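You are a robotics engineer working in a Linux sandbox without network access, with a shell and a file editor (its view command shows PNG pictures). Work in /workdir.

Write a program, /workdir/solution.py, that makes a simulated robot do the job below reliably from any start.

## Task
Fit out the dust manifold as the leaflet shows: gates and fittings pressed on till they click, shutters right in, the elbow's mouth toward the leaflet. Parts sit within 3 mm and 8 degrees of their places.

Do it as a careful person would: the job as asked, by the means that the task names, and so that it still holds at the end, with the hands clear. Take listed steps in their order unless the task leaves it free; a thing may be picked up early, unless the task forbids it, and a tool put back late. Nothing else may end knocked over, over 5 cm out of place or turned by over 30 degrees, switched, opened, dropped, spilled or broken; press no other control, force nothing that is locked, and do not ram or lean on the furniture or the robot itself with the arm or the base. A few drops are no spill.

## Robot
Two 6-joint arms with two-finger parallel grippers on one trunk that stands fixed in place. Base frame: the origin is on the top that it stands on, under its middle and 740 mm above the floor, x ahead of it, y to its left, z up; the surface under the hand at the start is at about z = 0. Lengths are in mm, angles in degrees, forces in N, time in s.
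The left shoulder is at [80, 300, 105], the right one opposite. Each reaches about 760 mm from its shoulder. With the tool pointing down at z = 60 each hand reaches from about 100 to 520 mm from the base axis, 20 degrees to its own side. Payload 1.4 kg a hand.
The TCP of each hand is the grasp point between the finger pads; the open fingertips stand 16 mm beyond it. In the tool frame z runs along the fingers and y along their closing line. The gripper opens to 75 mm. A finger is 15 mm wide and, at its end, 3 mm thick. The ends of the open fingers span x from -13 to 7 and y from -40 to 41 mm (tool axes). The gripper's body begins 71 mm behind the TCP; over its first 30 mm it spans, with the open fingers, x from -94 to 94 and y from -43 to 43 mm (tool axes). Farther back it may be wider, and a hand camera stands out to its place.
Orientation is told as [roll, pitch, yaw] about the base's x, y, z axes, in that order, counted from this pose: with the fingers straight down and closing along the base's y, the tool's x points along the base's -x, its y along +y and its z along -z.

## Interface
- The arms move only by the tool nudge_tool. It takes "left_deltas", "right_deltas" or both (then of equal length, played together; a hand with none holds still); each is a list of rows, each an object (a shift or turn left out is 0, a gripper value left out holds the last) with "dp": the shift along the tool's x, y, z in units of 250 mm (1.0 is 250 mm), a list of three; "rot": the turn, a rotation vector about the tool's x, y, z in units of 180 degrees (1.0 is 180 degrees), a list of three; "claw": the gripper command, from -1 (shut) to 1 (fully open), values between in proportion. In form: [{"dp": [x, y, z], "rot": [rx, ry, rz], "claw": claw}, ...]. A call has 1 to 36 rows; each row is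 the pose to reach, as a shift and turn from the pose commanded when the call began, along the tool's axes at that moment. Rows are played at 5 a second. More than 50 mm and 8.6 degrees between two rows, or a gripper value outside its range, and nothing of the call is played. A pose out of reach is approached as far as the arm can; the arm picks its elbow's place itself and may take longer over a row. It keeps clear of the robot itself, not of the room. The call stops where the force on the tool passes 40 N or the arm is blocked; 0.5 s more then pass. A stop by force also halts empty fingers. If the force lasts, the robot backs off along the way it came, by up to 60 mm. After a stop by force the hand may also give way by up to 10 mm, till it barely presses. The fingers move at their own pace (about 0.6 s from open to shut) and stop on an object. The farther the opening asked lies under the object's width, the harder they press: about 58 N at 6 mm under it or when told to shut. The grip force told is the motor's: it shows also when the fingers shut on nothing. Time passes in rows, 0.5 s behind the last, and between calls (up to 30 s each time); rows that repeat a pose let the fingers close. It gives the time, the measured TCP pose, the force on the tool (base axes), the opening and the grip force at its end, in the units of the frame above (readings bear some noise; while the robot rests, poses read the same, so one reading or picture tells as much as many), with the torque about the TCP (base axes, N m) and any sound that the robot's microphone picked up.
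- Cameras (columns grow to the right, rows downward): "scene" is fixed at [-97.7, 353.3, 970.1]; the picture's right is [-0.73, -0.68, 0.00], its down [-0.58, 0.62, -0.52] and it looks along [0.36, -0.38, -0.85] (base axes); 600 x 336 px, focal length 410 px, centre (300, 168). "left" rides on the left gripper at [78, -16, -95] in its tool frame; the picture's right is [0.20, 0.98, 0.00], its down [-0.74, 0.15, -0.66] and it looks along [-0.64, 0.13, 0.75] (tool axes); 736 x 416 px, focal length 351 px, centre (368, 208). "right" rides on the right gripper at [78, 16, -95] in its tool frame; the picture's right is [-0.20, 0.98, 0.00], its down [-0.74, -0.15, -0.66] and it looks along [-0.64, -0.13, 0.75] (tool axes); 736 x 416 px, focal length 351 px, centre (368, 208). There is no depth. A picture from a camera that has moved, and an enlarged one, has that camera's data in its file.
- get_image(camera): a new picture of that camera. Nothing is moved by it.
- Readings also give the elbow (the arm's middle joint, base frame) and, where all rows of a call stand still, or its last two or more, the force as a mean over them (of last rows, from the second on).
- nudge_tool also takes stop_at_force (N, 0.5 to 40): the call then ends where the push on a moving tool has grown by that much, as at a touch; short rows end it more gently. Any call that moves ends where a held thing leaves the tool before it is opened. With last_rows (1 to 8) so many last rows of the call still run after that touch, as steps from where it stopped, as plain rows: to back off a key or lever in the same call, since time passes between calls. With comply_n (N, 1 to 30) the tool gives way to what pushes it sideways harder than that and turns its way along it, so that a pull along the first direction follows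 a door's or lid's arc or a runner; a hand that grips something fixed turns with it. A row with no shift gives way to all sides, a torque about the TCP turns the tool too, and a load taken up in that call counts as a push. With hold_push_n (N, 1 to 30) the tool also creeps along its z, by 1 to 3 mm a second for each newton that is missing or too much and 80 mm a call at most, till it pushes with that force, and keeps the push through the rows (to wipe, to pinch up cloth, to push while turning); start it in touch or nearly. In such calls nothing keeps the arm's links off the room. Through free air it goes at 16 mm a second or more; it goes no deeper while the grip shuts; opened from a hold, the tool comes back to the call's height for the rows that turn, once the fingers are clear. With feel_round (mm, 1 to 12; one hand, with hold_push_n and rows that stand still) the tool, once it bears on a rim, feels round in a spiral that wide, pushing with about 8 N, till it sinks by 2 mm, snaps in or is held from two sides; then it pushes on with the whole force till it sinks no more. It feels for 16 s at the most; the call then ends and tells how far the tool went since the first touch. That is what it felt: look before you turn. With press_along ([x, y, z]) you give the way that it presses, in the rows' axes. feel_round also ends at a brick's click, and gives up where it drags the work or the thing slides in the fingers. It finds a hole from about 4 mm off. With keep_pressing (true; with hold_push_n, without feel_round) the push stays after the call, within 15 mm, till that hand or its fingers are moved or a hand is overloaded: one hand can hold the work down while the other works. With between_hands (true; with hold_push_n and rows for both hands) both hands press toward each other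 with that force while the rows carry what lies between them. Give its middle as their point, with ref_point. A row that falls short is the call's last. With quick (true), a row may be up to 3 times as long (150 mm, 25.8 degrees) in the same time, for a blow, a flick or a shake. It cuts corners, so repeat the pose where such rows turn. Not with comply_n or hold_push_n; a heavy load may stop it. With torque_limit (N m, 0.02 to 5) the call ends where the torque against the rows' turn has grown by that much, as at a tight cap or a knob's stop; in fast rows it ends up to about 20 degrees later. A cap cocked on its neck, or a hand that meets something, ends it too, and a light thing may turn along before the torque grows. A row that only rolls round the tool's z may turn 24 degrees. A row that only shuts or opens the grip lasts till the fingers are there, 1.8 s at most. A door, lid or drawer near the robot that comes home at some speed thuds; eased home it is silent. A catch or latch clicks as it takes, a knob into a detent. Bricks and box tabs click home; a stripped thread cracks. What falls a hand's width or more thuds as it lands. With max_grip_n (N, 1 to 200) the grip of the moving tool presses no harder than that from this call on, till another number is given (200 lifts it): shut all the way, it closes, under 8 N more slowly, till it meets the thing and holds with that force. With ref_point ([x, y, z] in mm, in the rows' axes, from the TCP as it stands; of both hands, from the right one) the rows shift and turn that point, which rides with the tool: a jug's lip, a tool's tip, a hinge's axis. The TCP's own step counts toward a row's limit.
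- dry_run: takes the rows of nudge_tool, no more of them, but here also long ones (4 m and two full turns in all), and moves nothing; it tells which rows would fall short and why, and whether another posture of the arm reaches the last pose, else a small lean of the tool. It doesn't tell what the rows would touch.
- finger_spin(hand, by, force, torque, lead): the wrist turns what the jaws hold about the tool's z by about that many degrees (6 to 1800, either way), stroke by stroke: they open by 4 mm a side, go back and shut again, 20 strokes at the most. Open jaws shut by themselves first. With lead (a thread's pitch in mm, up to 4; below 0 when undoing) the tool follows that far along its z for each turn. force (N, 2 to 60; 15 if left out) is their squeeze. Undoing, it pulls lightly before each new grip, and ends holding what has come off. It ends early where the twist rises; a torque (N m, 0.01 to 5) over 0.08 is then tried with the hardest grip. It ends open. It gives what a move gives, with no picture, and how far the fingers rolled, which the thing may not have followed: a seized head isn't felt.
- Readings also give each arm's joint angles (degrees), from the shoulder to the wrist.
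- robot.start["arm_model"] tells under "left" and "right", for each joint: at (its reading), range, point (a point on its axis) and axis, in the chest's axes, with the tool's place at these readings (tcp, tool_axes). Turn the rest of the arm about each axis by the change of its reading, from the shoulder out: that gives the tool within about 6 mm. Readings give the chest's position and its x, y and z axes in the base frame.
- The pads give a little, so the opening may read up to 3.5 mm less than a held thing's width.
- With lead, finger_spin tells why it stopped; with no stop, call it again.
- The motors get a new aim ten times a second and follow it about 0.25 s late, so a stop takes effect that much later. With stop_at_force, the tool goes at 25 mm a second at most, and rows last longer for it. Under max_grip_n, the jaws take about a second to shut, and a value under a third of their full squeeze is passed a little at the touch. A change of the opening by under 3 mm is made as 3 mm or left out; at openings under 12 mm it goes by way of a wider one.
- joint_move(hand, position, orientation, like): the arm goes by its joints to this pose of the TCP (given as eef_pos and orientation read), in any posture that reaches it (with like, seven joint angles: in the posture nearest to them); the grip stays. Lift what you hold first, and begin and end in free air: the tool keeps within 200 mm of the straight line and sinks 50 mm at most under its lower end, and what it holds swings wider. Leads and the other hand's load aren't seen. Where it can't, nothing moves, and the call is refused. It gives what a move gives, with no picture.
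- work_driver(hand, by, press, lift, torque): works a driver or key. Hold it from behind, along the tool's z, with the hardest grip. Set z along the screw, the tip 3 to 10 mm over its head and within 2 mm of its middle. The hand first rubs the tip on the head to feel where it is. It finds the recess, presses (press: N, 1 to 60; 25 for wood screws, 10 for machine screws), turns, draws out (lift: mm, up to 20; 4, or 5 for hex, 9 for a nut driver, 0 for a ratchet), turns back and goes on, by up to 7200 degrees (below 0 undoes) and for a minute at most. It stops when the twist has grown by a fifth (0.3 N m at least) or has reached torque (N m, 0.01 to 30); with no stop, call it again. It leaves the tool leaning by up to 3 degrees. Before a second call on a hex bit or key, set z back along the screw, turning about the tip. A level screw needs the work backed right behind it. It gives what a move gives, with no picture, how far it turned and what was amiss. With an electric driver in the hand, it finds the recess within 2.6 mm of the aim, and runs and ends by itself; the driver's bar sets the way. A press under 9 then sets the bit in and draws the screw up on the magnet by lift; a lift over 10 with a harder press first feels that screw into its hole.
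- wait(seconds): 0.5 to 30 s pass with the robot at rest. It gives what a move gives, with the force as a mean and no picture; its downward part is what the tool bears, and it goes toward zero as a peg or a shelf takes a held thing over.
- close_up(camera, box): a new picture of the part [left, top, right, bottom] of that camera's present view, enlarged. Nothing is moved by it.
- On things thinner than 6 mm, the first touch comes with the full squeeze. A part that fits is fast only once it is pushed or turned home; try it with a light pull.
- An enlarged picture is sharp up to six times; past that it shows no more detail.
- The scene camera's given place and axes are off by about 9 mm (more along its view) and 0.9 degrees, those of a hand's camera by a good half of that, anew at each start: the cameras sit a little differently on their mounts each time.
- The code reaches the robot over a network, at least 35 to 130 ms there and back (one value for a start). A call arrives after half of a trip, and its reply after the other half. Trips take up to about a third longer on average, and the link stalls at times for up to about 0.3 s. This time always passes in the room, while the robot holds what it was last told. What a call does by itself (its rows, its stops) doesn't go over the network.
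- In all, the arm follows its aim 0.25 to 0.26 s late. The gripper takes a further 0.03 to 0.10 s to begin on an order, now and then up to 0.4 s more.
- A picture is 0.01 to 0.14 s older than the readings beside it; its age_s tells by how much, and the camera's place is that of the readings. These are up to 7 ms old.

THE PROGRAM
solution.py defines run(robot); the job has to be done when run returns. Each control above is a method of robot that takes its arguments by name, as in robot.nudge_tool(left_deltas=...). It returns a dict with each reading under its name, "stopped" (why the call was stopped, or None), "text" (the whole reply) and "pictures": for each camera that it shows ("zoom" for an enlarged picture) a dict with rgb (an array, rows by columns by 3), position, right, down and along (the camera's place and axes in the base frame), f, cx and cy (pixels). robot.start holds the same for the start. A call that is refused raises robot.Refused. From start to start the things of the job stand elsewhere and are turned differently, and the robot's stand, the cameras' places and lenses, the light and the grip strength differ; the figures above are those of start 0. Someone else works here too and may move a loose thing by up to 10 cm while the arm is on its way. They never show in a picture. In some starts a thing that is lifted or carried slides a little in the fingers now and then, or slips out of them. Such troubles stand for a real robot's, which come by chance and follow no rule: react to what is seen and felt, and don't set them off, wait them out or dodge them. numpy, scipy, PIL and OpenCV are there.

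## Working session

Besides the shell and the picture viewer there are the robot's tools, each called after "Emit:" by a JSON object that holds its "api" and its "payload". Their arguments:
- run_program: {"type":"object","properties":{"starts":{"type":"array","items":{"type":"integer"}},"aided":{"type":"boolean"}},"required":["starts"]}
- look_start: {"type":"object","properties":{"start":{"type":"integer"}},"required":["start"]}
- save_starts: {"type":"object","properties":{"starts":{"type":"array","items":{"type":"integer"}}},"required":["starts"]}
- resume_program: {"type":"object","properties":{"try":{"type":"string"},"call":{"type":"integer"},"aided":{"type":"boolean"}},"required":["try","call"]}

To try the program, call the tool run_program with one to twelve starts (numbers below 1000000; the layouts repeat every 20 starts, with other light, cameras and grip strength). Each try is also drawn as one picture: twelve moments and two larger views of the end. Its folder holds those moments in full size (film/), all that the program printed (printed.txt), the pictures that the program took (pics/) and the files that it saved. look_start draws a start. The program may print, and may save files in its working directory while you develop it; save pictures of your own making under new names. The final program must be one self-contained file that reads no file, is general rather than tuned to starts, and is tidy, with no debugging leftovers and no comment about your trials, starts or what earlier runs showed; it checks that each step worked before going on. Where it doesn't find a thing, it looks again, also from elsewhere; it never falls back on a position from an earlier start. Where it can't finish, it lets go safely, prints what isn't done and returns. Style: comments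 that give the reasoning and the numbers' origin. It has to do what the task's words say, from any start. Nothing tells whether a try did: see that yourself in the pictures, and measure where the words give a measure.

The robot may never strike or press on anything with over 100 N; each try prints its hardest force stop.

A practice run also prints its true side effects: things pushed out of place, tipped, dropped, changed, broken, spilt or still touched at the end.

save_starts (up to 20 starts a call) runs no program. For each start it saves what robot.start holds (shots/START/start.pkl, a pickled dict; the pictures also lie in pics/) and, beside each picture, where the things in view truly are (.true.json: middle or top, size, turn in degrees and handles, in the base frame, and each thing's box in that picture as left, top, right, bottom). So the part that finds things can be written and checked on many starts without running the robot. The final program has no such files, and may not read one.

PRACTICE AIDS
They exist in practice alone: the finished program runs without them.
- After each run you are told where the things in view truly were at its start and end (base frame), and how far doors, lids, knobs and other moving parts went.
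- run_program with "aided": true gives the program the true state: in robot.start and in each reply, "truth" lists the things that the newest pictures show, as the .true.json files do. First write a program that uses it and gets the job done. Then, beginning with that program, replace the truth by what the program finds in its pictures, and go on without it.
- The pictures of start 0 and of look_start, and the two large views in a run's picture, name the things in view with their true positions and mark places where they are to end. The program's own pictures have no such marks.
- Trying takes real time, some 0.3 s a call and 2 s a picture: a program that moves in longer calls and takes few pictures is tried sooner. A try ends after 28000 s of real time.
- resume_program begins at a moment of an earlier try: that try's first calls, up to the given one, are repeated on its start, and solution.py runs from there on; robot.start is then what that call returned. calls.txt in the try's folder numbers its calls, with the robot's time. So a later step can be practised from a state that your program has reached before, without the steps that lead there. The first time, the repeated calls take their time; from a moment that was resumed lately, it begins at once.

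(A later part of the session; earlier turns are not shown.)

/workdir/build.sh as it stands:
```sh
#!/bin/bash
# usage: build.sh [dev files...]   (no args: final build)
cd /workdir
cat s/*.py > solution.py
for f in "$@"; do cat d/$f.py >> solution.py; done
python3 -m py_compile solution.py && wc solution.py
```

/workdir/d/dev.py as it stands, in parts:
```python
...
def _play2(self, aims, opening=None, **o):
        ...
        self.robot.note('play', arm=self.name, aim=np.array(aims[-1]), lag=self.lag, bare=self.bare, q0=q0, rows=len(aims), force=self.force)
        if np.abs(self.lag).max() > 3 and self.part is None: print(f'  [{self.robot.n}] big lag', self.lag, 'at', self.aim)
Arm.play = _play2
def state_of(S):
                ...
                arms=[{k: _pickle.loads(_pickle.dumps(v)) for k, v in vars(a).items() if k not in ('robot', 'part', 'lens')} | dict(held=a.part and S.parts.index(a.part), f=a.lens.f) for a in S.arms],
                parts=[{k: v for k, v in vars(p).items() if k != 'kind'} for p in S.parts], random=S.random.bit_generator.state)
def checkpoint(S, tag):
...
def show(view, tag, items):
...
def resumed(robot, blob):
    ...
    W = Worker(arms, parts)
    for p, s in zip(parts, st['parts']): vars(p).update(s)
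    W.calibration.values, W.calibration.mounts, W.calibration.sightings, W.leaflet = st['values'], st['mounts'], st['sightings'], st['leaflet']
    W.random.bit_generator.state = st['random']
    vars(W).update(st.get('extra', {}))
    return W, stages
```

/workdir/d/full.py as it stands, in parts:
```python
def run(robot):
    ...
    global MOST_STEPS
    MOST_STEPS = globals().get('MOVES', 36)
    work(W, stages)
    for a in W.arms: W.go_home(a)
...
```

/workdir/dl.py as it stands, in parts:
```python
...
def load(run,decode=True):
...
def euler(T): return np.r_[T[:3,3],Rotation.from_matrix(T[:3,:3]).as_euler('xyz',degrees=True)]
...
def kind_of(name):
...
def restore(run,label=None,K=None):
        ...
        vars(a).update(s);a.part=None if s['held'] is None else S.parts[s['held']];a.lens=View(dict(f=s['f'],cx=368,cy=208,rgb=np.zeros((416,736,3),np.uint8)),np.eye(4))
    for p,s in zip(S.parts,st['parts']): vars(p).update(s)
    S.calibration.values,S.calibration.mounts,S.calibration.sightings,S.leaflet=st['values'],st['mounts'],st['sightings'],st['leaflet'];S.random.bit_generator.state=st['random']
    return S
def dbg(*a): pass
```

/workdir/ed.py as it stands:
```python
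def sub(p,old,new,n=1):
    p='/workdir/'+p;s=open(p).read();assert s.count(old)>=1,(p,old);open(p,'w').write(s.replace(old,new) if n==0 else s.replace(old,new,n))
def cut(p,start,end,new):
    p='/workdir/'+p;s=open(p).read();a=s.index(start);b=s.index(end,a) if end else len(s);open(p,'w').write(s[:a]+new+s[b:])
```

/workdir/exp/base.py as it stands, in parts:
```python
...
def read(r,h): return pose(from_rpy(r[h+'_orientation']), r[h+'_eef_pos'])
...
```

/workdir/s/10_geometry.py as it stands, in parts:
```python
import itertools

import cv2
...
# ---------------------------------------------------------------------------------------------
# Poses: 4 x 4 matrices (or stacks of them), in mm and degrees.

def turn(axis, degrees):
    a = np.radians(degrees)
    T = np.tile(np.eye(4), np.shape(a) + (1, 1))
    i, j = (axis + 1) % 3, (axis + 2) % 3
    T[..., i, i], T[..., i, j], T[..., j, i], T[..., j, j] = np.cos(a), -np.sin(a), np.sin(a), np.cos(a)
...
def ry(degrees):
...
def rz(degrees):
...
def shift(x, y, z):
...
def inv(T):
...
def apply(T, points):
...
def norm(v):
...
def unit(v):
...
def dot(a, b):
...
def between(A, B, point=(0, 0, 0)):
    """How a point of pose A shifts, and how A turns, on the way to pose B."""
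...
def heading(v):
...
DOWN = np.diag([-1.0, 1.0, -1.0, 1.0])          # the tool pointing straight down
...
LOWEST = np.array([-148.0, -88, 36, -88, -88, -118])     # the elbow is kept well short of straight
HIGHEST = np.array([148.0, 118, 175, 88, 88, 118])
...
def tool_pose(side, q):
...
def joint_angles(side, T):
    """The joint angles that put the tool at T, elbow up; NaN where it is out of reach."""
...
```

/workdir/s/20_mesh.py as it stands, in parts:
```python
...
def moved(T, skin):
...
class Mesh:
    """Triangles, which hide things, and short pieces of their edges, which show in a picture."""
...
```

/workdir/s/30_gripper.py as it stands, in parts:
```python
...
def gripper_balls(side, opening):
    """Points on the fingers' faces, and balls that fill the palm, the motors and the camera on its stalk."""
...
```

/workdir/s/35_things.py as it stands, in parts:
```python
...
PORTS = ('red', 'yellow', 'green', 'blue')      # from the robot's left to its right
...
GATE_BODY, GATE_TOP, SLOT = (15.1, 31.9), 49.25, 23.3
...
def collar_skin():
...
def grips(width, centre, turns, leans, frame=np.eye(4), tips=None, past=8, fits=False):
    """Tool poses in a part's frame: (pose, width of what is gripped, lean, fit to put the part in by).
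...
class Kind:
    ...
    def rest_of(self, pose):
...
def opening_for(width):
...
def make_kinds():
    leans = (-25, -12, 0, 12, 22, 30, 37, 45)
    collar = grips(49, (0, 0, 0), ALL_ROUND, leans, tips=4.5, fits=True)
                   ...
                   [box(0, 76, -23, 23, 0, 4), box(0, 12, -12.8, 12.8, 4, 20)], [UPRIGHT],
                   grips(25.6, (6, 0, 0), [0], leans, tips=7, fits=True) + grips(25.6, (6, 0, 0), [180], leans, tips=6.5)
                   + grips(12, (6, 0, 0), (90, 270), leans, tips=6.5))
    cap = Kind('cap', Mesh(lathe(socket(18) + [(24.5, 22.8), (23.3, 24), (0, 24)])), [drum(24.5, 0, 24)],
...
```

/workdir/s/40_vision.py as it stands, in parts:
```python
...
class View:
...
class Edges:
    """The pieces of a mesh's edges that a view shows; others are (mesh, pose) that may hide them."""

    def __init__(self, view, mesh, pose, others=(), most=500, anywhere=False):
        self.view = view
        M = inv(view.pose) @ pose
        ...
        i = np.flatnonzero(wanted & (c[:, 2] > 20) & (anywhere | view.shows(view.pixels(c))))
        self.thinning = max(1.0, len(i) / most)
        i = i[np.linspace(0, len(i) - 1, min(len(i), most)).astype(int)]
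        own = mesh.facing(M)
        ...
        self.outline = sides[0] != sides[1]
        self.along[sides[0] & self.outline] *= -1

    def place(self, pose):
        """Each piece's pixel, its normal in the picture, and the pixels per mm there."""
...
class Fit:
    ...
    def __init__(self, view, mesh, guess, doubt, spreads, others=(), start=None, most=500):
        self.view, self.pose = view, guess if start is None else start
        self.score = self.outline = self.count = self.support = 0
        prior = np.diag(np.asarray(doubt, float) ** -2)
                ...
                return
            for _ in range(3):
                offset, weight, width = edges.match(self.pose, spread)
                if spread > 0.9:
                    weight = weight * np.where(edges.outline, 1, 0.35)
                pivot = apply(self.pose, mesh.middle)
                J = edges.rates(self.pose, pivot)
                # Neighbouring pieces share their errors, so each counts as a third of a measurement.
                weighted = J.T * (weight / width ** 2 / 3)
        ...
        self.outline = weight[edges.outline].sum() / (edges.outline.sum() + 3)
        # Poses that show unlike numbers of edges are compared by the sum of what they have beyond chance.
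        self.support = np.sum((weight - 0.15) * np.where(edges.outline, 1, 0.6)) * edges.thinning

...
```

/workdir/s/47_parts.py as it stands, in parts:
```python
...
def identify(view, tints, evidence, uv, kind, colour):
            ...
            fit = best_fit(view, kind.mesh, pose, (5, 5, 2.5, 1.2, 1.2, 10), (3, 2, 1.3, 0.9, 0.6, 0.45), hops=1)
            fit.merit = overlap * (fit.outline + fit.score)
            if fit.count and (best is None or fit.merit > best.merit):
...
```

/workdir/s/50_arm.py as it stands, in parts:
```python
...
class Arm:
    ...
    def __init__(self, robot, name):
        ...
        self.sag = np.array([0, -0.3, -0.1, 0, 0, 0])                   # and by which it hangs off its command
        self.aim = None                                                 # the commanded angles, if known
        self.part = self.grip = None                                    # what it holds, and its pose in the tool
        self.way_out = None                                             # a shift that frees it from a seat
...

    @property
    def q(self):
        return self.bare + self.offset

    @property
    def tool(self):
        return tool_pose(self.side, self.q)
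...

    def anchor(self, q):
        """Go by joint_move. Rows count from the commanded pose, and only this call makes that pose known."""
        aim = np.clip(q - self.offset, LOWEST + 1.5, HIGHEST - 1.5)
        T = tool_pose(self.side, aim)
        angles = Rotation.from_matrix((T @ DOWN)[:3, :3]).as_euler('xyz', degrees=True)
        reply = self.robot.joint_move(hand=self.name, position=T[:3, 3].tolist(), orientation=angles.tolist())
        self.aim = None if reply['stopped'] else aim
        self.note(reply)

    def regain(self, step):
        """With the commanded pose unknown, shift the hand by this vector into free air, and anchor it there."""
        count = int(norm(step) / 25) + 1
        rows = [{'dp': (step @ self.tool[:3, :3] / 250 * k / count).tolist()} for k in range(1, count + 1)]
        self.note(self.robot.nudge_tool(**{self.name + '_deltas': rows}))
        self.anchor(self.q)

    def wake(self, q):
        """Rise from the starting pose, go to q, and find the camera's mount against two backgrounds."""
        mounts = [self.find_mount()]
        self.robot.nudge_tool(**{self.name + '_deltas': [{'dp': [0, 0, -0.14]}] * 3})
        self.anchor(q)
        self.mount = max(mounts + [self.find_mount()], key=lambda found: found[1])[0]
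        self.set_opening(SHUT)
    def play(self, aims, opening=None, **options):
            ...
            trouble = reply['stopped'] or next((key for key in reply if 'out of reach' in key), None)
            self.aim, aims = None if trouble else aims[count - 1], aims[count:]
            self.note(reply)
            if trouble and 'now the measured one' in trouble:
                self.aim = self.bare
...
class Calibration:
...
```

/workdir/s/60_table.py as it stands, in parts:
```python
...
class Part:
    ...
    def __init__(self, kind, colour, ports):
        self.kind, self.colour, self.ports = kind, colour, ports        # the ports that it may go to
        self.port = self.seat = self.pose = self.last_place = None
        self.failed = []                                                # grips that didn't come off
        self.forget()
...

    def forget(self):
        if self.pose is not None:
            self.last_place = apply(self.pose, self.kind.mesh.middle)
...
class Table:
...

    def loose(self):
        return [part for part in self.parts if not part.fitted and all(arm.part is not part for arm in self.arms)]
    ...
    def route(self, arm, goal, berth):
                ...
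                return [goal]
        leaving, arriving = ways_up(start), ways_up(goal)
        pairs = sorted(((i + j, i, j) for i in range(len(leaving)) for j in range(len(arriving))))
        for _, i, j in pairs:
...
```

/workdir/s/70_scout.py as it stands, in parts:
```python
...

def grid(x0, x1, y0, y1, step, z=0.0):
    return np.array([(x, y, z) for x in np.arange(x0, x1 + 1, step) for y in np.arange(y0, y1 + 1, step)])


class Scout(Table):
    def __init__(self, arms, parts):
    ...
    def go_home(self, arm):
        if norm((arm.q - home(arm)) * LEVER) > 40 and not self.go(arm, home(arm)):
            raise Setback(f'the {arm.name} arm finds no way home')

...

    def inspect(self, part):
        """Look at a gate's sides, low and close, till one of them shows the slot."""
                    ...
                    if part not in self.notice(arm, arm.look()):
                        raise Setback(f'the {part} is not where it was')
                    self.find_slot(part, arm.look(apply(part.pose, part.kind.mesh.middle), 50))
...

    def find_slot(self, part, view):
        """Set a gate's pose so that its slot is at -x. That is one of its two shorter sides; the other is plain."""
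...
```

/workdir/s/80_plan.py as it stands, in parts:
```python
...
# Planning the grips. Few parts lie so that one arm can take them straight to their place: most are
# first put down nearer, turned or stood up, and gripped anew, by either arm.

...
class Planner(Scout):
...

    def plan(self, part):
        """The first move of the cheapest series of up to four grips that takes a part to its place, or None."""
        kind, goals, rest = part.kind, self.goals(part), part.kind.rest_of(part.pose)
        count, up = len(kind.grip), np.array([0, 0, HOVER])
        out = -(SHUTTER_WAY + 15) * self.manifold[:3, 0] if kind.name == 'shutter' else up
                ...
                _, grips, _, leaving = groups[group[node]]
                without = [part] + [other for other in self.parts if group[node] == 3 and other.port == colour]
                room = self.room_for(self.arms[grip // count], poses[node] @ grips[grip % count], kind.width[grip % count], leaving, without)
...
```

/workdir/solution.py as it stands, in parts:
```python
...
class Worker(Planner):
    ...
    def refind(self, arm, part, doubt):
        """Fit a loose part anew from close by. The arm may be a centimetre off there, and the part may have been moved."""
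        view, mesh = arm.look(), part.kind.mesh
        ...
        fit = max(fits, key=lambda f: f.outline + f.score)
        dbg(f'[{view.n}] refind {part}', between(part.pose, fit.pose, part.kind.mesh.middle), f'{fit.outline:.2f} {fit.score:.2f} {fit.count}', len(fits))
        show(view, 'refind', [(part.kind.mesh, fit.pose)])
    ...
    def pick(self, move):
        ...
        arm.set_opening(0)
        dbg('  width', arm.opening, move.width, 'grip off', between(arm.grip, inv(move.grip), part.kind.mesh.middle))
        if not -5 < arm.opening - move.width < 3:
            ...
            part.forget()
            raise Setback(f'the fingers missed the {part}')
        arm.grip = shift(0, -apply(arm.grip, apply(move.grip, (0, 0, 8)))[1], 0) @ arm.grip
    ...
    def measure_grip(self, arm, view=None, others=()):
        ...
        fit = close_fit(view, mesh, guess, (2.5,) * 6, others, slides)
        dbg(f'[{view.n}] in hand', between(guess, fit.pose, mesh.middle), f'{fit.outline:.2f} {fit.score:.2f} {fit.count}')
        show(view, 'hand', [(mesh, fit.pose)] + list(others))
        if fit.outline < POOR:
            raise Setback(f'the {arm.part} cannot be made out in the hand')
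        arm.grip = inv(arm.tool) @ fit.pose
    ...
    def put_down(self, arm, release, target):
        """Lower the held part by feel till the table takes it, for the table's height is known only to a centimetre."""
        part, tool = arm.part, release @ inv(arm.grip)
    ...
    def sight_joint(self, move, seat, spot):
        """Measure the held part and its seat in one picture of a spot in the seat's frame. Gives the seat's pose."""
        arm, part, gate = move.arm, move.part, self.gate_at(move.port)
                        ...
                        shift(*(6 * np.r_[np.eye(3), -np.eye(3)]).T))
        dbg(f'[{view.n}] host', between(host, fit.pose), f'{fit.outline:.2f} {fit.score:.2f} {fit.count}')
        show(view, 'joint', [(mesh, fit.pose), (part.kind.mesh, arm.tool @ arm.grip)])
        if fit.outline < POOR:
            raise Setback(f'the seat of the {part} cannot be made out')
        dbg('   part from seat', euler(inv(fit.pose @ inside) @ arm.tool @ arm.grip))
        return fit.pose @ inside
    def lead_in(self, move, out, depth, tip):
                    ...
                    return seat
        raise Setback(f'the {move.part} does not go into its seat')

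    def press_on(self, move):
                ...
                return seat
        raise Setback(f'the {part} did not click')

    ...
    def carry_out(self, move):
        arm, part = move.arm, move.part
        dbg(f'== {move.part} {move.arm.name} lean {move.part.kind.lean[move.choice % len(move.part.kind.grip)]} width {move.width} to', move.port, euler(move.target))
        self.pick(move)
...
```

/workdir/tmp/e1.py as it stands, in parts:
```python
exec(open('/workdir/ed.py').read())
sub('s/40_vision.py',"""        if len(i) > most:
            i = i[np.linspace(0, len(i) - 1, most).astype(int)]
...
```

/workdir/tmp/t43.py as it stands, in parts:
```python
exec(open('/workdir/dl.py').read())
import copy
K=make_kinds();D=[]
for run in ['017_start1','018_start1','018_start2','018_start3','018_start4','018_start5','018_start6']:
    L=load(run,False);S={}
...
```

```bash
cd /workdir && export OMP_NUM_THREADS=1 OPENBLAS_NUM_THREADS=1 && cat >> s/40_vision.py <<'E'
class Strokes:
    """A view's edges, in 16 layers by their direction and thickened by so many pixels, for trying many poses at once."""

    def __init__(self, view, pixels):
        gx, gy = (cv2.Sobel(view.image, -1, *order) / 4 for order in ((1, 0), (0, 1)))
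        xx, xy, yy = (cv2.GaussianBlur(dot(a, b), (0, 0), 1.0) for a, b in ((gx, gx), (gx, gy), (gy, gy)))
        angle, steep = np.arctan2(2 * xy, xx - yy) / 2, np.sqrt(dot(gx, gx) + dot(gy, gy))
        u, v = np.meshgrid(*(np.arange(size, dtype=np.float32) for size in view.size))
        beside = [cv2.remap(steep, u + s * np.cos(angle), v + s * np.sin(angle), cv2.INTER_LINEAR) for s in (1, -1)]
        contrast = steep / (view.image.mean(2) + 40)
        weight = ((steep >= np.maximum(*beside)) & (contrast > 0.03)) * contrast / (contrast + 0.08)
        disc = cv2.getStructuringElement(cv2.MORPH_ELLIPSE, (2 * int(round(pixels)) + 1,) * 2)
        self.layers = np.array([cv2.dilate(weight * (np.cos(2 * angle - k * np.pi / 8) > 0.88), disc) for k in range(16)])

    def best_shift(self, edges, pose, shifts):
        """(votes, pose) for the shift that lays most of these edges on strokes of their direction."""
        view, layer = edges.view, np.round(heading(edges.place(pose)[1]) * 16 / 180).astype(int) % 16
        uv = view.project(apply(pose, edges.at) + shifts[:, None])
        i = np.clip(uv + 0.5, 0, view.size - 1).astype(int)
        votes = ((self.layers[layer, i[..., 1], i[..., 0]] - 0.2) * view.shows(uv)) @ edges.worth
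        return votes.max(), shift(*shifts[votes.argmax()]) @ pose


FINE = (2.4, 1.6, 1.1, 0.8, 0.55, 0.4)          # spreads (mm) for a fit whose guess is good
POOR = 0.33                                     # the quality of a fit that has missed its thing stays under 0.3


def lattice(*axes):
    return np.stack(np.meshgrid(*axes), axis=-1).reshape(-1, 3).astype(float)


def close_fit(view, mesh, guess, doubt, others, shifts, turns=(np.eye(4),)):
    """The fit from a good guess, unless a scan of these turns and shifts of the guess finds a clearly better one."""
    fit = best_fit(view, mesh, guess, doubt, FINE, others)
    strokes = Strokes(view, 0.7 * view.f / norm(apply(guess, mesh.middle) - view.pose[:3, 3]))
    peaks = [strokes.best_shift(Edges(view, mesh, T @ guess, others, 300, anywhere=True), T @ guess, shifts) for T in turns]
    rivals = [Fit(view, mesh, pose, doubt, FINE[2:], others) for _, pose in sorted(peaks, key=lambda peak: -peak[0])[:5]]
    rival = max(rivals, key=lambda f: f.support)
    return rival if rival.support > 1.15 * fit.support + 3 else fit


E
cat > tmp/e2.py <<'E'
exec(open('/workdir/ed.py').read())
sub('s/40_vision.py',"        self.thinning = max(1.0, len(i) / most)\n","        thinning = max(1.0, len(i) / most)\n")
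sub('s/40_vision.py',"        self.along[sides[0] & self.outline] *= -1\n","        self.along[sides[0] & self.outline] *= -1\n        self.worth = np.where(self.outline, 1, 0.6) * thinning\n")
sub('s/40_vision.py',"self.support = np.sum((weight - 0.15) * np.where(edges.outline, 1, 0.6)) * edges.thinning","self.support = (weight - 0.15) @ edges.worth")
sub('s/40_vision.py',"self.score = self.outline = self.count = self.support = 0","self.count = self.score = self.outline = self.quality = self.support = 0")
sub('s/40_vision.py',"        # Poses that show unlike","        self.quality = (self.score + self.outline) / 2\n        # Poses that show unlike")
sub('s/40_vision.py','''"""The pieces of a mesh's edges that a view shows; others are (mesh, pose) that may hide them."""''',
 '''"""The pieces of a mesh's edges that a view shows; others are (mesh, pose) that may hide them.

    With anywhere, pieces behind the gripper or outside the picture are kept too.
    """''')
sub('s/47_parts.py',"fit.merit = overlap * (fit.outline + fit.score)","fit.merit = 2 * overlap * fit.quality")
sub('s/35_things.py',"[0], leans, tips=7, fits=True) + grips(25.6, (6, 0, 0), [180], leans, tips=6.5)","[0], leans, tips=9, fits=True) + grips(25.6, (6, 0, 0), [180], leans, tips=9)")
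sub('s/35_things.py',"(90, 270), leans, tips=6.5))","(90, 270), leans, tips=8))")
# arm
sub('s/50_arm.py',"""        self.aim = None                                                 # the commanded angles, if known
""","""        self.aim, self.adrift = None, True                              # the commanded angles; whether they're only guessed
""")
cut('s/50_arm.py',"    def anchor(self, q):","    def wake(",'''    def anchor(self, q):
        """Go by joint_move. Rows count from the commanded pose, and only this call makes that pose known."""
        aim = np.clip(q - self.offset, LOWEST + 1.5, HIGHEST - 1.5)
        T, side = tool_pose(self.side, aim), self.side
        angles = Rotation.from_matrix((T @ DOWN)[:3, :3]).as_euler('xyz', degrees=True)
        like = np.array([-side * aim[0], aim[1], 0, aim[2], aim[3], 90 + side * aim[4], side * aim[5]])
        try:
            reply = self.robot.joint_move(hand=self.name, position=T[:3, 3].tolist(), orientation=angles.tolist(), like=like.tolist())
        except self.robot.Refused:
            return False
        self.aim, self.adrift = None if reply['stopped'] else aim, bool(reply['stopped'])
        self.note(reply)
        return not self.adrift

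    def shove(self, step):
        """Shift the hand by this vector from wherever it is commanded to be."""
        count = int(norm(step) / 15) + 1
        rows = [{'dp': (step @ self.tool[:3, :3] / 250 * k / count).tolist()} for k in range(1, count + 1)]
        self.aim, self.adrift = None, True
        self.note(self.robot.nudge_tool(**{self.name + '_deltas': rows + rows[-1:]}))

''')
sub('s/50_arm.py',"""        self.robot.nudge_tool(**{self.name + '_deltas': [{'dp': [0, 0, -0.14]}] * 3})
        self.anchor(q)
""","""        for _ in range(3):
            self.shove(35 * UP)
            if self.anchor(q):
                break
        else:
            raise Hopeless(f'the {self.name} arm does not get to its waiting place')
""")
sub('s/50_arm.py',"            self.aim, aims = None if trouble else aims[count - 1], aims[count:]\n","            self.aim, aims = None if trouble else aims[count - 1], aims[count:]\n            self.adrift |= bool(trouble)\n")
sub('s/10_geometry.py',"# Poses: 4 x 4 matrices (or stacks of them), in mm and degrees.\n\n","# Poses: 4 x 4 matrices (or stacks of them), in mm and degrees.\n\nUP = np.array([0, 0, 1.0])\n\n\n")
# scout
cut('s/70_scout.py',"    def inspect(self, part):","    def find_slot(",'''    def visit(self, point, without, merit, *ranges):
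        """Bring whichever camera can get the better view to look at a point; merit rates the camera's places. Gives the arm."""
        offers = []
        for arm in self.arms:
            qs = self.lookouts(arm, point[None], *ranges, count=6000)
            qs = qs[self.in_sight(arm, qs, point[None], 45, self.solids(arm, without, parked=True))[:, 0]]
            merits = merit((tool_pose(arm.side, qs) @ arm.mount)[:, :3, 3])
            offers.append((merits.max(initial=0) + 0.1 * (norm(arm.q - home(arm)) > 10), arm, qs, merits))
        return next((arm for _, arm, qs, merits in sorted(offers, key=lambda offer: -offer[0]) if self.go_to_best(arm, qs, merits)), None)

    def inspect(self, part):
        """Look at a gate's sides, low and close, till one of them shows the slot."""
        for quarter in (0, 0, 90, 0, 90):
            def squarely(eyes):
                eyes = apply(inv(part.pose @ rz(quarter)), eyes) - (0, 0, SLOT)
                return np.abs(unit(eyes)[:, 0]) - norm(eyes) / 1000
            arm = self.visit(apply(part.pose, part.kind.mesh.middle), [part], squarely, (170, 420), 55, 22)
            if arm:
                if part not in self.notice(arm, arm.look()):
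                    raise Setback(f'the {part} is not where it was')
                self.find_slot(part, arm.look(apply(part.pose, part.kind.mesh.middle), 50))
            if part.facing_known:
                return
        raise Setback(f'the slot of the {part} cannot be made out')

''')
cut('s/70_scout.py',"def grid(","class Scout",'''def grid(x0, x1, y0, y1, step, z=0.0):
    return lattice(np.arange(x0, x1 + 1, step), np.arange(y0, y1 + 1, step), z)


''')
# table: a way up in any case
sub('s/60_table.py',"""        leaving, arriving = ways_up(start), ways_up(goal)
""","""        leaving, arriving = ways_up(start), ways_up(goal)
""")
sub('s/60_table.py',"        self.port = self.seat = self.pose = self.last_place = None\n","        self.move = self.seat = self.pose = self.last_place = None      # the move is the one that fitted it\n")
sub('s/60_table.py',"""    def forget(self):
""","""    @property
    def port(self):
        return self.move.port if self.fitted else None

    def forget(self):
""")
sub('s/80_plan.py',"""    def plan(self, part):""","""    def parking_place(self, arm):
        \"\"\"A free place where the arm can put its load down again as it lay, however it has slid in the fingers.\"\"\"
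        part, grip = arm.part, inv(arm.grip)
        places = self.free_places(part) @ part.kind.rests[part.kind.rest_of(part.pose)]
        costs = self.grip_costs(places, grip[None], [0], HOVER * UP)[:, self.arms.index(arm)]
        costs += norm(places[:, :3, 3] - arm.tool[:3, 3]) / 300
        for i in np.argsort(costs)[:30]:
            if np.isfinite(costs[i]) and self.room_for(arm, places[i] @ grip, arm.opening, HOVER * UP, [part]) > 8:
                return places[i]
        raise Setback(f'no place is found to put the {part} down')

    def plan(self, part):""")
sub('s/80_plan.py',"count, up = len(kind.grip), np.array([0, 0, HOVER])","count, up = len(kind.grip), HOVER * UP")
sub('d/dev.py',"        if np.abs(self.lag).max() > 3 and self.part is None: print(f'  [{self.robot.n}] big lag', self.lag, 'at', self.aim)\n","        if np.abs(self.lag).max() > 3 and self.part is None: dbg(f'  [{self.robot.n}] big lag', self.lag, 'at', self.aim)\n")
sub('d/dev.py',"parts=[{k: v for k, v in vars(p).items() if k != 'kind'} for p in S.parts]","parts=[{k: v for k, v in vars(p).items() if k not in ('kind', 'move')} | dict(move=p.move and dict(vars(p.move), part=None, arm=S.arms.index(p.move.arm))) for p in S.parts]")
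sub('d/dev.py',"    for p, s in zip(parts, st['parts']): vars(p).update(s)\n","""    for p, s in zip(parts, st['parts']):
        vars(p).update(s)
        if p.move: m = Move.__new__(Move); vars(m).update(p.move, part=p, arm=arms[p.move['arm']]); p.move = m
""")
sub('dl.py',"    for p,s in zip(S.parts,st['parts']): vars(p).update(s)\n","""    for p,s in zip(S.parts,st['parts']):
        vars(p).update(s)
        if p.move: m=Move.__new__(Move);vars(m).update(p.move,part=p,arm=arms[p.move['arm']]);p.move=m
""")
E
python3 tmp/e2.py
cat > s/85_work.py <<'E'
# ---------------------------------------------------------------------------------------------
# Taking parts, putting them down, and fitting them.

PUSHES = (12, 19, 25, 31, 36, 41)               # N; a push fit takes up to 25, and the joints' friction some 10 more
SLIDES = (1.5, 3, 4.5)                          # N; a shutter runs lightly, and a harder push levers its gate off
# Between the pads a part can slide along the tool's x and z and turn about its y; little else.
GRIP_DOUBT = (2.5, 1, 2.5, 1.5, 3, 1.5)
GRIP_SHIFTS = lattice(range(-10, 11), 0, range(-5, 15))
GRIP_TURNS = shift(0, 0, 8) @ ry(np.arange(-24, 25, 2)) @ shift(0, 0, -8)
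SEAT_DOUBT, SEAT_SHIFTS = (3, 3, 3, 0.3, 0.3, 1), lattice(*[np.arange(-9, 9.1, 1.2)] * 3)


class Worker(Planner):
    def __init__(self, arms, parts):
        super().__init__(arms, parts)
        self.collar = Mesh(collar_skin())

    def reach(self, arm, tool):
        q = joint_angles(arm.side, tool)
        if arm.margin(q) < 0 or not self.go(arm, q):
            raise Setback(f'the {arm.name} arm finds no way')

    def refind(self, arm, part, doubt):
        """Fit a loose part anew from close by. The arm may be a centimetre off there, and the part may have been moved."""
        view, mesh = arm.look(), part.kind.mesh
        steps = [between(part.pose, fit.pose, mesh.middle)[:3] for _, colour, fit in self.sight_parts(arm, view) if colour == part.colour]
        guesses = [part.pose] + [shift(*step) @ part.pose for step in steps if norm(step) < 25]
        fits = [best_fit(view, mesh, guess, (doubt, doubt, doubt, 1.5, 1.5, doubt), (doubt / 2,) + FINE) for guess in guesses]
        fits.append(close_fit(view, mesh, part.pose, (3, 3, 3, 1.5, 1.5, 3), (), lattice(*[np.linspace(-2, 2, 21) * doubt] * 3)))
        fit = max(fits, key=lambda f: f.support)
        dbg(f'[{view.n}] refind {part}', between(part.pose, fit.pose, part.kind.mesh.middle), f'{fit.outline:.2f} {fit.score:.2f} {fit.count}', [round(f.support) for f in fits])
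        show(view, 'refind', [(part.kind.mesh, fit.pose)])
        if fit.quality < POOR:
            part.forget()
            self.notice(arm, view)
            raise Setback(f'the {part} is not where it was')
        part.pose = fit.pose

    def pick(self, move):
        arm, part = move.arm, move.part
        self.go_home(self.other(arm))
        arm.set_opening(opening_for(move.width))
        self.reach(arm, part.pose @ move.grip @ shift(0, 0, -BACK))
        self.refind(arm, part, 8)
        arm.way_out = -BACK * arm.tool[:3, 2]
        arm.glide(part.pose @ move.grip @ shift(0, 0, -14), pace=5)
        self.refind(arm, part, 3)
        tool = part.pose @ move.grip
        arm.settle(tool, -12 * tool[:3, 2], 1.6, tries=3)
        arm.part, arm.grip, arm.way_out = part, inv(arm.tool) @ part.pose, HOVER * UP
        arm.set_opening(0)
        dbg('  width', arm.opening, move.width, 'grip off', between(arm.grip, inv(move.grip), part.kind.mesh.middle))
        if not -5 < arm.opening - move.width < 3:
            self.let_go(arm, max(move.width, arm.opening))
            part.forget()
            raise Setback(f'the fingers missed the {part}')
        arm.grip = shift(0, -apply(arm.grip, apply(move.grip, (0, 0, 8)))[1], 0) @ arm.grip
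        arm.glide(shift(0, 0, HOVER) @ arm.tool, learn=False)
        arm.way_out = None
        self.measure_grip(arm)

    def measure_grip(self, arm, view=None, others=()):
        """Find the held part's pose in the hand, for it may have slid. The fit is made in the tool's frame."""
        mesh, tool = arm.part.kind.mesh, arm.tool
        if arm.opening < EMPTY:
            raise Setback(f'the {arm.part} has slipped out of the fingers')
        view = copy.copy(view or arm.look(apply(tool @ arm.grip, mesh.middle), 60))
        view.pose = arm.mount
        fit = close_fit(view, mesh, arm.grip, GRIP_DOUBT, [(m, inv(tool) @ pose) for m, pose in others], GRIP_SHIFTS, GRIP_TURNS)
        dbg(f'[{view.n}] in hand', between(arm.grip, fit.pose, mesh.middle), f'{fit.outline:.2f} {fit.score:.2f} {fit.count} {fit.support:.0f}', arm.opening)
        show(view, 'hand', [(mesh, tool @ fit.pose)] + list(others))
        if fit.quality < POOR:
            raise Setback(f'the {arm.part} cannot be made out in the hand')
        arm.grip = fit.pose

    def let_go(self, arm, width):
        arm.relax()
        arm.set_opening(opening_for(width))
        arm.part, arm.way_out = None, -BACK * arm.tool[:3, 2]
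        self.withdraw(arm)

    def withdraw(self, arm):
        """Take the way out; where that leaves the arm's reach or meets something, go part of it and rise."""
        hand, solids = gripper_balls(arm.side, arm.opening), self.solids(arm, self.parts)
        least = min(self.gaps(arm, arm.q, hand, solids)[0], 3) - 1
        for share, rise in ((1, 0), (0.7, 0), (0.7, 20), (0.4, 0), (0.4, 30), (0, 40), (0, 20)):
            steps = np.outer((0.25, 0.5, 0.75, 1), share * arm.way_out + rise * UP)
            qs = joint_angles(arm.side, shift(*steps.T) @ arm.tool)
            if arm.margin(qs).min() > -1 and self.gaps(arm, qs, hand, solids).min() > least:
                arm.follow(list(qs), pace=15, learn=False)
                break
        arm.way_out = None

    def put_down(self, arm, release, target):
        """Lower the held part by feel till the table takes it, for the table's height is known only to a centimetre."""
        part = arm.part
        self.reach(arm, shift(0, 0, HOVER) @ release @ inv(arm.grip))
        tool, arm.way_out = release @ inv(arm.grip), HOVER * UP
        arm.glide(shift(0, 0, 14) @ tool, pace=5)
        for height in (4, -3, -9, -15, -21):
            arm.glide(shift(0, 0, height) @ tool, pace=3, learn=False)
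            if arm.tool[2, 3] - tool[2, 3] > height + 4.5:
                break
        dbg('  put down', height, between(tool, arm.tool), 'lag', arm.lag, arm.force)
        part.pose = shift(*(arm.tool - tool)[:3, 3]) @ target
        self.let_go(arm, arm.opening)
        self.refind(arm, part, 8)

    def set_aside(self, move):
        self.reach(move.arm, shift(0, 0, HOVER) @ move.release @ inv(move.arm.grip))
        self.measure_grip(move.arm)
        self.put_down(move.arm, move.release, move.target)

    def sight_joint(self, move, seat, spot):
        """Measure the held part and its seat in one picture of a spot in the seat's frame. Gives the seat's pose."""
        arm, part, gate = move.arm, move.part, self.gate_at(move.port)
        mesh, host = (self.collar, port(move.port)) if part is gate else (gate.kind.mesh, gate.seat)
        inside = inv(self.manifold @ host) @ move.target
        view, host = arm.look(apply(seat, spot), 60), seat @ inv(inside)
        self.measure_grip(arm, view, [(mesh, host)])
        fit = close_fit(view, mesh, host, SEAT_DOUBT, [(part.kind.mesh, arm.tool @ arm.grip)], SEAT_SHIFTS)
        dbg(f'[{view.n}] host', between(host, fit.pose), f'{fit.outline:.2f} {fit.score:.2f} {fit.count}')
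        show(view, 'joint', [(mesh, fit.pose), (part.kind.mesh, arm.tool @ arm.grip)])
        if fit.quality < POOR or norm(between(fit.pose @ inside, move.target)[:3]) > 16:
            raise Setback(f'the seat of the {part} cannot be made out')
        dbg('   part from seat', euler(inv(fit.pose @ inside) @ arm.tool @ arm.grip))
        return fit.pose @ inside

    def lead_in(self, move, out, depth, tip, enough):
        """Start the held part into its seat, by enough mm at least. Gives the seat's pose.

        In the part's frame, it comes from the side out, and its tip has to go in by depth.
        """
        arm, seat, spot = move.arm, move.target, np.add(tip, (depth + 8) * out)

        def tool(short):
            return seat @ shift(*(short * out)) @ inv(arm.grip)

        def off():
            return between(np.eye(4), inv(seat) @ arm.tool @ arm.grip, tip)

        self.reach(arm, tool(depth + 20))
        seat = self.sight_joint(move, seat, spot)
        if self.room_for(arm, tool(0), move.width, (depth + 15) * seat[:3, :3] @ out, self.at_port(move.port)) < 0:
            raise Setback(f'the {move.part} has slid too far in the fingers')
        arm.glide(tool(depth + 10), pace=3)
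        for _ in range(7):
            back = 12 * seat[:3, :3] @ out
            arm.settle(tool(depth + 4.5), back, 0.9, apply(arm.grip, tip))
            seat = self.sight_joint(move, seat, spot)
            if norm(np.cross(off()[:3], out)) < 1.6 and norm(off()[3:]) < 3.5:
                arm.way_out = (depth + 12) * unit(back)
                arm.run_up(tool(depth), back, beyond=14)
                dbg('  entered', off(), 'F', arm.force, 'lag', arm.lag)
                if off()[:3] @ out < depth - enough:
                    return seat
        raise Setback(f'the {move.part} does not go into its seat')

    def press_on(self, move):
        arm, part = move.arm, move.part
        depth = GATE_BODY[0] if part.kind.name == 'gate' else GATE_TOP - GATE_BODY[1]
        seat = self.lead_in(move, UP, depth, (0, 0, 0), 5)
        for force in PUSHES:
            arm.press(seat @ inv(arm.grip), -force * UP)
            dbg('  pressed', force, euler(inv(seat) @ arm.tool @ arm.grip), 'F', arm.force, 'lag', arm.lag, arm.sounds)
            if 'snap' in arm.sounds:
                return
        raise Setback(f'the {part} did not click')

    def slide_in(self, move):
        """Push a shutter home in short stages, so that the push stays light where it jams."""
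        arm = move.arm
        seat = self.lead_in(move, np.array([-1.0, 0, 0]), SHUTTER_WAY, (76, 0, 2), 8)
        for short in (30, 15, 0):
            for force in SLIDES:
                arm.press(seat @ shift(-short, 0, 0) @ inv(arm.grip), force * seat[:3, 0])
                dbg('  pushed', short, force, euler(inv(seat) @ arm.tool @ arm.grip), 'F', arm.force, 'lag', arm.lag, arm.sounds)
                lag = -(inv(seat) @ arm.tool @ arm.grip)[0, 3] - short
                if lag < 4:
                    break
            if short and lag > 8:
                raise Setback('a shutter jams')

    def carry_out(self, move):
        arm, part = move.arm, move.part
        dbg(f'== {move.part} {move.arm.name} lean {move.part.kind.lean[move.choice % len(move.part.kind.grip)]} width {move.width} to', move.port, euler(move.target))
        self.pick(move)
        if move.port is None:
            return self.set_aside(move)
        arm.sounds = ''
        try:
            self.slide_in(move) if part.kind.name == 'shutter' else self.press_on(move)
            part.move, part.seat = move, self.seat_for(part, move.port)
            self.let_go(arm, move.width)
        finally:
            # What pops has been pulled off. It is taken up and pressed on anew, and that seats what is under it too.
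            clicked = [other for other in self.at_port(move.port) if other.kind.name != 'shutter']
            if 'pop' in arm.sounds and clicked:
                self.unseat(clicked[-1])

    def unseat(self, part):
        print(f'The {part} has come off.')
        part.pose, part.seat = self.pose_of(part), None

    def review(self, shutter):
        """Look down on a shutter in its gate. Tells by how many mm it is short of right in."""
        gate, seat = self.gate_at(shutter.port), self.pose_of(shutter)
        handle, there = apply(seat, (12, 0, 12)), self.at_port(shutter.port)
        eye = handle + (-90, 0, 190)
        arm = self.visit(handle, [gate, shutter], lambda eyes: 1 - norm(eyes - eye) / 400, (170, 330), 85, 45)
        if arm is None:
            raise Setback('no way is found to look at the shutters')
        view = arm.look(handle + (10, 0, 0), 62)
        others = [(part.kind.mesh, self.pose_of(part)) for part in there if part is not gate]
        host = close_fit(view, gate.kind.mesh, self.pose_of(gate), SEAT_DOUBT, others, SEAT_SHIFTS)
        seat, others = host.pose @ SHUTTER_IN, [(gate.kind.mesh, host.pose)]
        fit = close_fit(view, shutter.kind.mesh, seat, (3, 0.5, 0.3, 0.3, 0.3, 0.7), others, np.outer(np.arange(-45, 1), seat[:3, 0]))
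        dbg(f'[{view.n}] review', shutter.port, between(self.pose_of(gate), host.pose), f'{host.quality:.2f}', euler(inv(seat) @ fit.pose), f'{fit.quality:.2f}')
        show(view, 'review', [(gate.kind.mesh, host.pose), (shutter.kind.mesh, fit.pose)])
        if min(host.quality, fit.quality) < POOR:
            raise Setback(f'the shutter in the {gate} cannot be made out')
        return -(inv(seat) @ fit.pose)[0, 3]

    def push_home(self, shutter, short):
        """Push a shutter in with the shut fingers, held as for gripping it but behind its handle."""
        arm, seat = shutter.move.arm, self.pose_of(shutter)
        behind, touching = (seat @ shift(-back, 0, 0) @ shutter.move.grip for back in (short + 28, 14))
        self.go_home(self.other(arm))
        arm.set_opening(SHUT)
        self.reach(arm, shift(0, 0, 25) @ behind)
        arm.way_out = -25 * seat[:3, 0] + 15 * UP
        arm.glide(behind, pace=5)
        arm.press(touching, SLIDES[1] * seat[:3, 0])
        arm.relax()
        self.withdraw(arm)

    def recover(self, arm):
        """Get an arm free, empty and under exact command, wherever a setback left it."""
        if arm.aim is None:
            outward = unit((arm.tool[:3, 3] - (60, 300 * arm.side, 0)) * (1, 1, 0))
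            arm.shove(25 * UP + 8 * outward if arm.way_out is None else arm.way_out)
            arm.way_out = None
        elif arm.way_out is not None:
            arm.relax()
            self.withdraw(arm)
        if arm.adrift and not arm.anchor(arm.q) and arm.aim is None:
            raise Setback(f'the {arm.name} arm is stuck')
        part = arm.part
        if part is not None and arm.opening < EMPTY:
            part.pose, arm.part = arm.tool @ arm.grip, None
            part.forget()
        elif part is not None:
            place = self.parking_place(arm)
            self.put_down(arm, place, place)


E
cat > s/90_run.py <<'E'
# ---------------------------------------------------------------------------------------------
# The job.

MOST_STEPS, MOST_SETBACKS = 80, 25      # it takes some 25 steps; the rest is room for setbacks
RIGHT_IN = 1.5                          # mm that a shutter may seem short: half of what the task allows


def advance(worker, todo):
    """Take one step toward fitting these parts: find what is missing, or make the cheapest move."""
    missing = [part for part in worker.loose() if part.pose is None]
    if missing:
        worker.search(missing)
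    known = [part for part in todo if part.pose is not None]
    for part in known:
        if not part.facing_known:
            worker.inspect(part)
    move = min(filter(None, map(worker.plan, known)), key=lambda move: move.cost, default=None)
    if move is None:
        for part in known:
            part.forget()
        raise Setback('no way is found to take the ' + ' or the '.join(map(str, todo)))
    try:
        worker.carry_out(move)
    except Setback:
        move.part.failed.append(move.choice)
        raise


def work(worker, stages, unchecked):
    """Do the stages in their order. unchecked lists the shutters to look at before the last stage, and again after it."""
    setbacks = 0
    for _ in range(MOST_STEPS):
        try:
            for arm in worker.arms:
                worker.recover(arm)
            checkpoint(worker, 'step')
            gates, shutters, fittings = ([part for part in stage if not part.fitted] for stage in stages)
            if gates or shutters or (fittings and len(unchecked) <= len(PORTS)):
                advance(worker, gates or shutters or fittings)
            elif unchecked:
                shutter = next(part for part in stages[1] if part.port == unchecked[0])
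                short = worker.review(shutter)
                worker.push_home(shutter, short) if short > RIGHT_IN else unchecked.pop(0)
            else:
                return
        except Setback as setback:
            print(f'[{worker.arms[0].robot.n}] Setback: {setback}.')
            dbg('SETBACK', setback)
            setbacks += 1
            if setbacks > MOST_SETBACKS:
                return


E
cat > tmp/e3.py <<'E'
exec(open('/workdir/ed.py').read())
sub('s/10_geometry.py',"import itertools\n","import copy\nimport itertools\n")
sub('s/50_arm.py',"LEVER = ","EMPTY = 6.0                                                 # fingers shut further than this hold nothing\nLEVER = ")
sub('s/60_table.py',"    def loose(self):","    def at_port(self, colour):\n        return [part for part in self.parts if part.port == colour]\n\n    def loose(self):")
sub('s/80_plan.py',"without = [part] + [other for other in self.parts if group[node] == 3 and other.port == colour]","without = [part] + self.at_port(colour) * int(group[node] == 3)")
sub('d/full.py',"work(W, stages)","work(W, stages, list(PORTS * 2))")
sub('d/full.py',"'MOVES', 36","'MOVES', 60")
sub('dl.py',"def dbg(*a): pass","def dbg(*a): pass\ndef show(*a): pass")
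E
python3 tmp/e3.py; ./build.sh dev full; grep -n "regain" s/*.py
```

```text
  2046  14044 109464 solution.py
```

```bash
cd /workdir && export OMP_NUM_THREADS=1 OPENBLAS_NUM_THREADS=1 && cat tmp/t31.py | cut -c1-260; ls shots | tr '\n' ' '; ls shots/8 shots/8/pics
```

```text
exec(open('/workdir/dl.py').read())
K=make_kinds()
for run in sys.argv[1:]:
  S=restore(run,'survey',K);out=[];t=time.time()
  for st in (S.parts[:4],S.parts[4:8],S.parts[8:]):
    todo=list(st)
    while todo:
        ms=[m for m in (S.plan(p) for p in todo) if m]
        if not ms: out.append('NOPLAN '+' '.join(f'{p} {euler(p.pose).round()}' for p in todo));break
        m=min(ms,key=lambda m:m.cost);p=m.part;o=f'{p.kind.name[:3]}:{m.cost:.0f}'
        for n in range(5):
            o+=f' {m.arm.name[0]}{p.kind.lean[m.choice%len(p.kind.grip)]}'
            if m.port: p.port,p.seat=m.port,S.seat_for(p,m.port);break
            p.pose=m.target;m=S.plan(p)
            if m is None: o+=" DEAD";break
        todo.remove(p);out.append(o)
  print(run,' | '.join(out),round(time.time()-t))
0 1 10 11 12 13 14 15 16 17 18 19 2 3 4 5 6 7 8 9 shots/8:
pics
start.pkl

shots/8/pics:
000_left.json
000_left.png
000_left.true.json
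000_right.json
000_right.png
000_right.true.json
000_scene.json
000_scene.png
000_scene.true.json
```

```bash
cd /workdir && export OMP_NUM_THREADS=1 OPENBLAS_NUM_THREADS=1 && sed -i 's/        if p.move: m=Move/        vars(p).pop("port",None)\n        if p.move: m=Move/' dl.py && cat > tmp/t48.py <<'E'
exec(open('/workdir/dl.py').read())
import json
K=make_kinds()
S=restore('013_start8','survey',K)
print(euler(S.manifold))
for p in S.parts: print(p,euler(p.pose).round())
p=min(S.parts[4:8],key=lambda p:p.pose[0,3]);k=p.kind
c=S.grip_costs(p.pose[None],k.grip,k.over_table[0],HOVER*UP)[0].reshape(2,-1)
for a,arm in enumerate(S.arms):
    for i in range(len(k.grip)):
        T=p.pose@k.grip[i];q=joint_angles(arm.side,T)
        if arm.margin(q)>-6: print(arm.name,k.width[i],k.lean[i],q.round(),round(float(arm.margin(q)),1),c[a,i].round(1),np.isfinite(c[a,i]) and round(S.room_for(arm,T,k.width[i],HOVER*UP,[p]),1))
# nearest parts to the feet over all layouts
for s in range(20):
    T={}
    for c in ('scene','left','right'):
        J=json.load(open(f'/workdir/shots/{s}/pics/000_{c}.true.json'));J=J if isinstance(J,list) else J.get('things',J)
        for t in J: T[tuple(t['centre'])]=t
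    P=[(t['name'][-12:],t['centre'][:2],t.get('yaw')) for t in T.values() if kind_of(t['name'])[0] and (t['centre'][0]<190 or t['centre'][0]>500 or abs(t['centre'][1])>400)]
    print(s,P)
E
python3 tmp/t48.py | cut -c1-230
```

```text
[426.04 -90.29   0.     0.     0.     1.52]
red gate [ 323. -254.    0.   -1.   -1.  -68.]
yellow gate [233.  28.   3.   0.   1. -15.]
green gate [ 460. -379.   -5.    0.    0.   30.]
blue gate [336. 107.  -2.   0.  -0. 137.]
steel shutter [ 205. -164.   -0.   -0.   -0.  170.]
steel shutter [170. -66.  -3.   1.   1.  10.]
steel shutter [ 299. -354.   -2.   -0.   -1.  -43.]
steel shutter [119. 245.  -3.  -0.  -1. -88.]
black elbow [ 470.  222.   24. -100.  -12.  109.]
grey reducer [ 149. -286.   26. -180.   75. -140.]
orange cuff [324. 296.  -0.   1.   1.  -1.]
white cap [ 256. -487.   -2.   -1.    1.   -0.]
left 25.6 -25 [-69.  -3. 142.  64.   7. -17.] 14.1 1.2 -29.1
left 25.6 -12 [-65. -18. 147.  62.   4. -22.] 10.0 1.3 -28.9
left 25.6 0 [-59. -33. 152.  61.  -1. -29.] 6.1 1.5 -21.5
left 25.6 12 [-47. -48. 155.  63.  -8. -40.] 2.3 inf False
left 25.6 22 [-30. -56. 157.  67. -19. -56.] -0.2 inf False
left 25.6 30 [ -9. -57. 158.  73. -30. -77.] -1.3 inf False
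left 25.6 37 [  11.  -51.  158.   79.  -37. -101.] -1.5 inf False
left 25.6 -25 [ 44. -36. 162.  72. -19.  46.] 0.8 inf False
left 25.6 -12 [ 18. -51. 160.  75. -12.  74.] -1.2 inf False
left 25.6 0 [-16. -53. 157.  76.  -1. 108.] -1.1 inf False
left 12.0 -25 [-18.  -3. 143.  64.  -9.  18.] 13.7 1.2 -1.0
left 12.0 -25 [-129.  -34.  161.   70.   19.  -46.] 1.6 inf False
left 12.0 -12 [-22. -19. 148.  62.  -6.  24.] 9.8 1.3 -10.6
left 12.0 -12 [-106.  -50.  160.   73.   11.  -71.] -0.6 inf False
left 12.0 0 [-29. -34. 152.  61.  -1.  32.] 5.9 1.5 -21.5
left 12.0 0 [ -74.  -52.  157.   75.   -0. -103.] -0.8 inf False
left 12.0 12 [-42. -47. 155.  64.   8.  44.] 2.3 inf False
left 12.0 22 [-60. -55. 157.  67.  19.  61.] -0.0 inf False
left 12.0 30 [-80. -55. 157.  73.  29.  82.] -0.9 inf False
left 12.0 37 [-99. -48. 158.  78.  36. 105.] -0.9 inf False
right 25.6 22 [83. 57. 44. 58.  4.  8.] 8.8 inf False
right 25.6 30 [83. 46. 66. 39.  5.  8.] 30.6 1.1 -28.1
right 25.6 37 [82. 39. 80. 25.  6.  8.] 44.2 1.1 -15.3
right 25.6 45 [82. 34. 92.  9.  8.  7.] 47.3 1.1 -14.7
0 [('gate shutter', [188.0, -39.0], -106.0), ('gate shutter', [143.0, -113.0], -89.0), ('grey reducer', [487.0, -432.0], 97.0), ('n blast gate', [181.0, -231.0], -157.0), ('ed hose cuff', [575.0, 190.0], -176.0)]
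1 [('black elbow', [522.0, 278.0], 101.0), ('grey reducer', [484.0, -423.0], 38.0), ('blanking cap', [267.0, -489.0], -75.0)]
2 [('gate shutter', [311.0, 427.0], -84.0), ('ed hose cuff', [522.0, 438.0], 92.0), ('blanking cap', [503.0, -345.0], 126.0)]
3 [('grey reducer', [531.0, -282.0], 125.0), ('e blast gate', [154.0, 183.0], 117.0)]
4 [('gate shutter', [188.0, -59.0], -101.0), ('gate shutter', [164.0, 224.0], 10.0), ('gate shutter', [161.0, -239.0], -101.0)]
5 [('gate shutter', [178.0, 68.0], -89.0), ('gate shutter', [168.0, -83.0], -79.0), ('gate shutter', [6.0, -153.0], -143.0), ('black elbow', [567.0, 355.0], 100.0), ('ed hose cuff', [129.0, 140.0], 171.0), ('blanking cap', [277.0,
6 [('gate shutter', [311.0, 442.0], 25.0), ('black elbow', [585.0, 467.0], -129.0), ('ed hose cuff', [188.0, 198.0], -54.0), ('blanking cap', [550.0, -250.0], -4.0)]
7 [('black elbow', [523.0, 284.0], 153.0), ('grey reducer', [574.0, -320.0], -137.0), ('blanking cap', [443.0, -444.0], 38.0)]
8 [('gate shutter', [165.0, -158.0], 80.0), ('gate shutter', [126.0, 201.0], -179.0), ('grey reducer', [166.0, -269.0], 39.0), ('blanking cap', [245.0, -488.0], -50.0)]
9 [('gate shutter', [349.0, -445.0], -121.0), ('black elbow', [524.0, 261.0], 78.0), ('grey reducer', [584.0, -507.0], -76.0)]
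10 [('gate shutter', [146.0, -204.0], -63.0)]
11 [('black elbow', [464.0, 477.0], 43.0), ('n blast gate', [527.0, -227.0], -3.0)]
12 [('gate shutter', [161.0, -152.0], -108.0), ('gate shutter', [157.0, -490.0], 88.0), ('black elbow', [564.0, 111.0], 9.0), ('grey reducer', [295.0, -424.0], 122.0), ('n blast gate', [437.0, -410.0], -87.0), ('ed hose cuff', [15
13 [('black elbow', [560.0, 176.0], 165.0), ('blanking cap', [578.0, -455.0], -109.0)]
14 [('gate shutter', [198.0, -424.0], -72.0), ('grey reducer', [303.0, -416.0], -87.0), ('blanking cap', [580.0, -397.0], -120.0)]
15 [('gate shutter', [312.0, 476.0], -118.0), ('grey reducer', [504.0, -295.0], 141.0)]
16 [('gate shutter', [146.0, 18.0], 95.0), ('gate shutter', [267.0, -640.0], 154.0), ('black elbow', [511.0, 126.0], -64.0), ('grey reducer', [635.0, -623.0], -70.0), ('n blast gate', [270.0, -490.0], -69.0), ('ed hose cuff', [132
17 [('gate shutter', [175.0, -451.0], 155.0), ('grey reducer', [306.0, -566.0], -117.0), ('ed hose cuff', [145.0, -38.0], 19.0), ('blanking cap', [465.0, -439.0], -180.0)]
18 [('black elbow', [639.0, 335.0], -132.0), ('grey reducer', [504.0, -263.0], -113.0), ('blanking cap', [187.0, -137.0], 174.0)]
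19 [('grey reducer', [566.0, -284.0], 3.0), ('ed hose cuff', [494.0, 436.0], 145.0)]
```

```bash
cd /workdir && export OMP_NUM_THREADS=1 OPENBLAS_NUM_THREADS=1 && python3 - <<'E'
exec(open('/workdir/ed.py').read())
sub('s/35_things.py',"leans = (-25, -12, 0, 12, 22, 30, 37, 45)","leans = (-40, -32, -22, -12, 0, 12, 22, 30, 37, 45)")
E
sed -i 's/^# nearest parts.*/m=S.plan(p);print(m and (m.arm.name,m.width,m.cost));sys.exit()/; s/if arm.margin(q)>-6:/if arm.margin(q)>2 and k.lean[i]<-20:/' tmp/t48.py; sed -i 's/^p=min(S.parts\[4:8\]/for g in S.parts[:4]: g.seat=S.seat_for(g,g.colour);g.move=Move(g,S.arms[0],0,g.pose,False,g.colour,0)\np=min(S.parts[4:8]/' tmp/t48.py; python3 tmp/t48.py | tail -9 | cut -c1-230
```

```text
left 25.6 -22 [-69.  -6. 143.  64.   7. -18.] 13.2 1.2 -30.0
left 25.6 -40 [ 58. -10. 162.  64. -22.  28.] 3.7 1.9 -45.0
left 25.6 -32 [ 52. -24. 162.  68. -20.  36.] 2.1 inf False
left 12.0 -40 [-15.  15. 136.  68. -11.  13.] 17.6 1.3 5.0
left 12.0 -40 [-142.   -9.  160.   63.   22.  -28.] 4.3 inf False
left 12.0 -32 [-16.   5. 140.  66. -10.  15.] 15.6 1.2 3.3
left 12.0 -32 [-137.  -23.  161.   67.   21.  -36.] 3.0 inf False
left 12.0 -22 [-19.  -6. 144.  63.  -8.  19.] 12.9 1.2 -2.6
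('left', np.float64(12.0), np.float64(6.026842151561529))
```

```bash
cd /workdir && ./build.sh dev full
```

```text
  2046  14046 109474 solution.py
```

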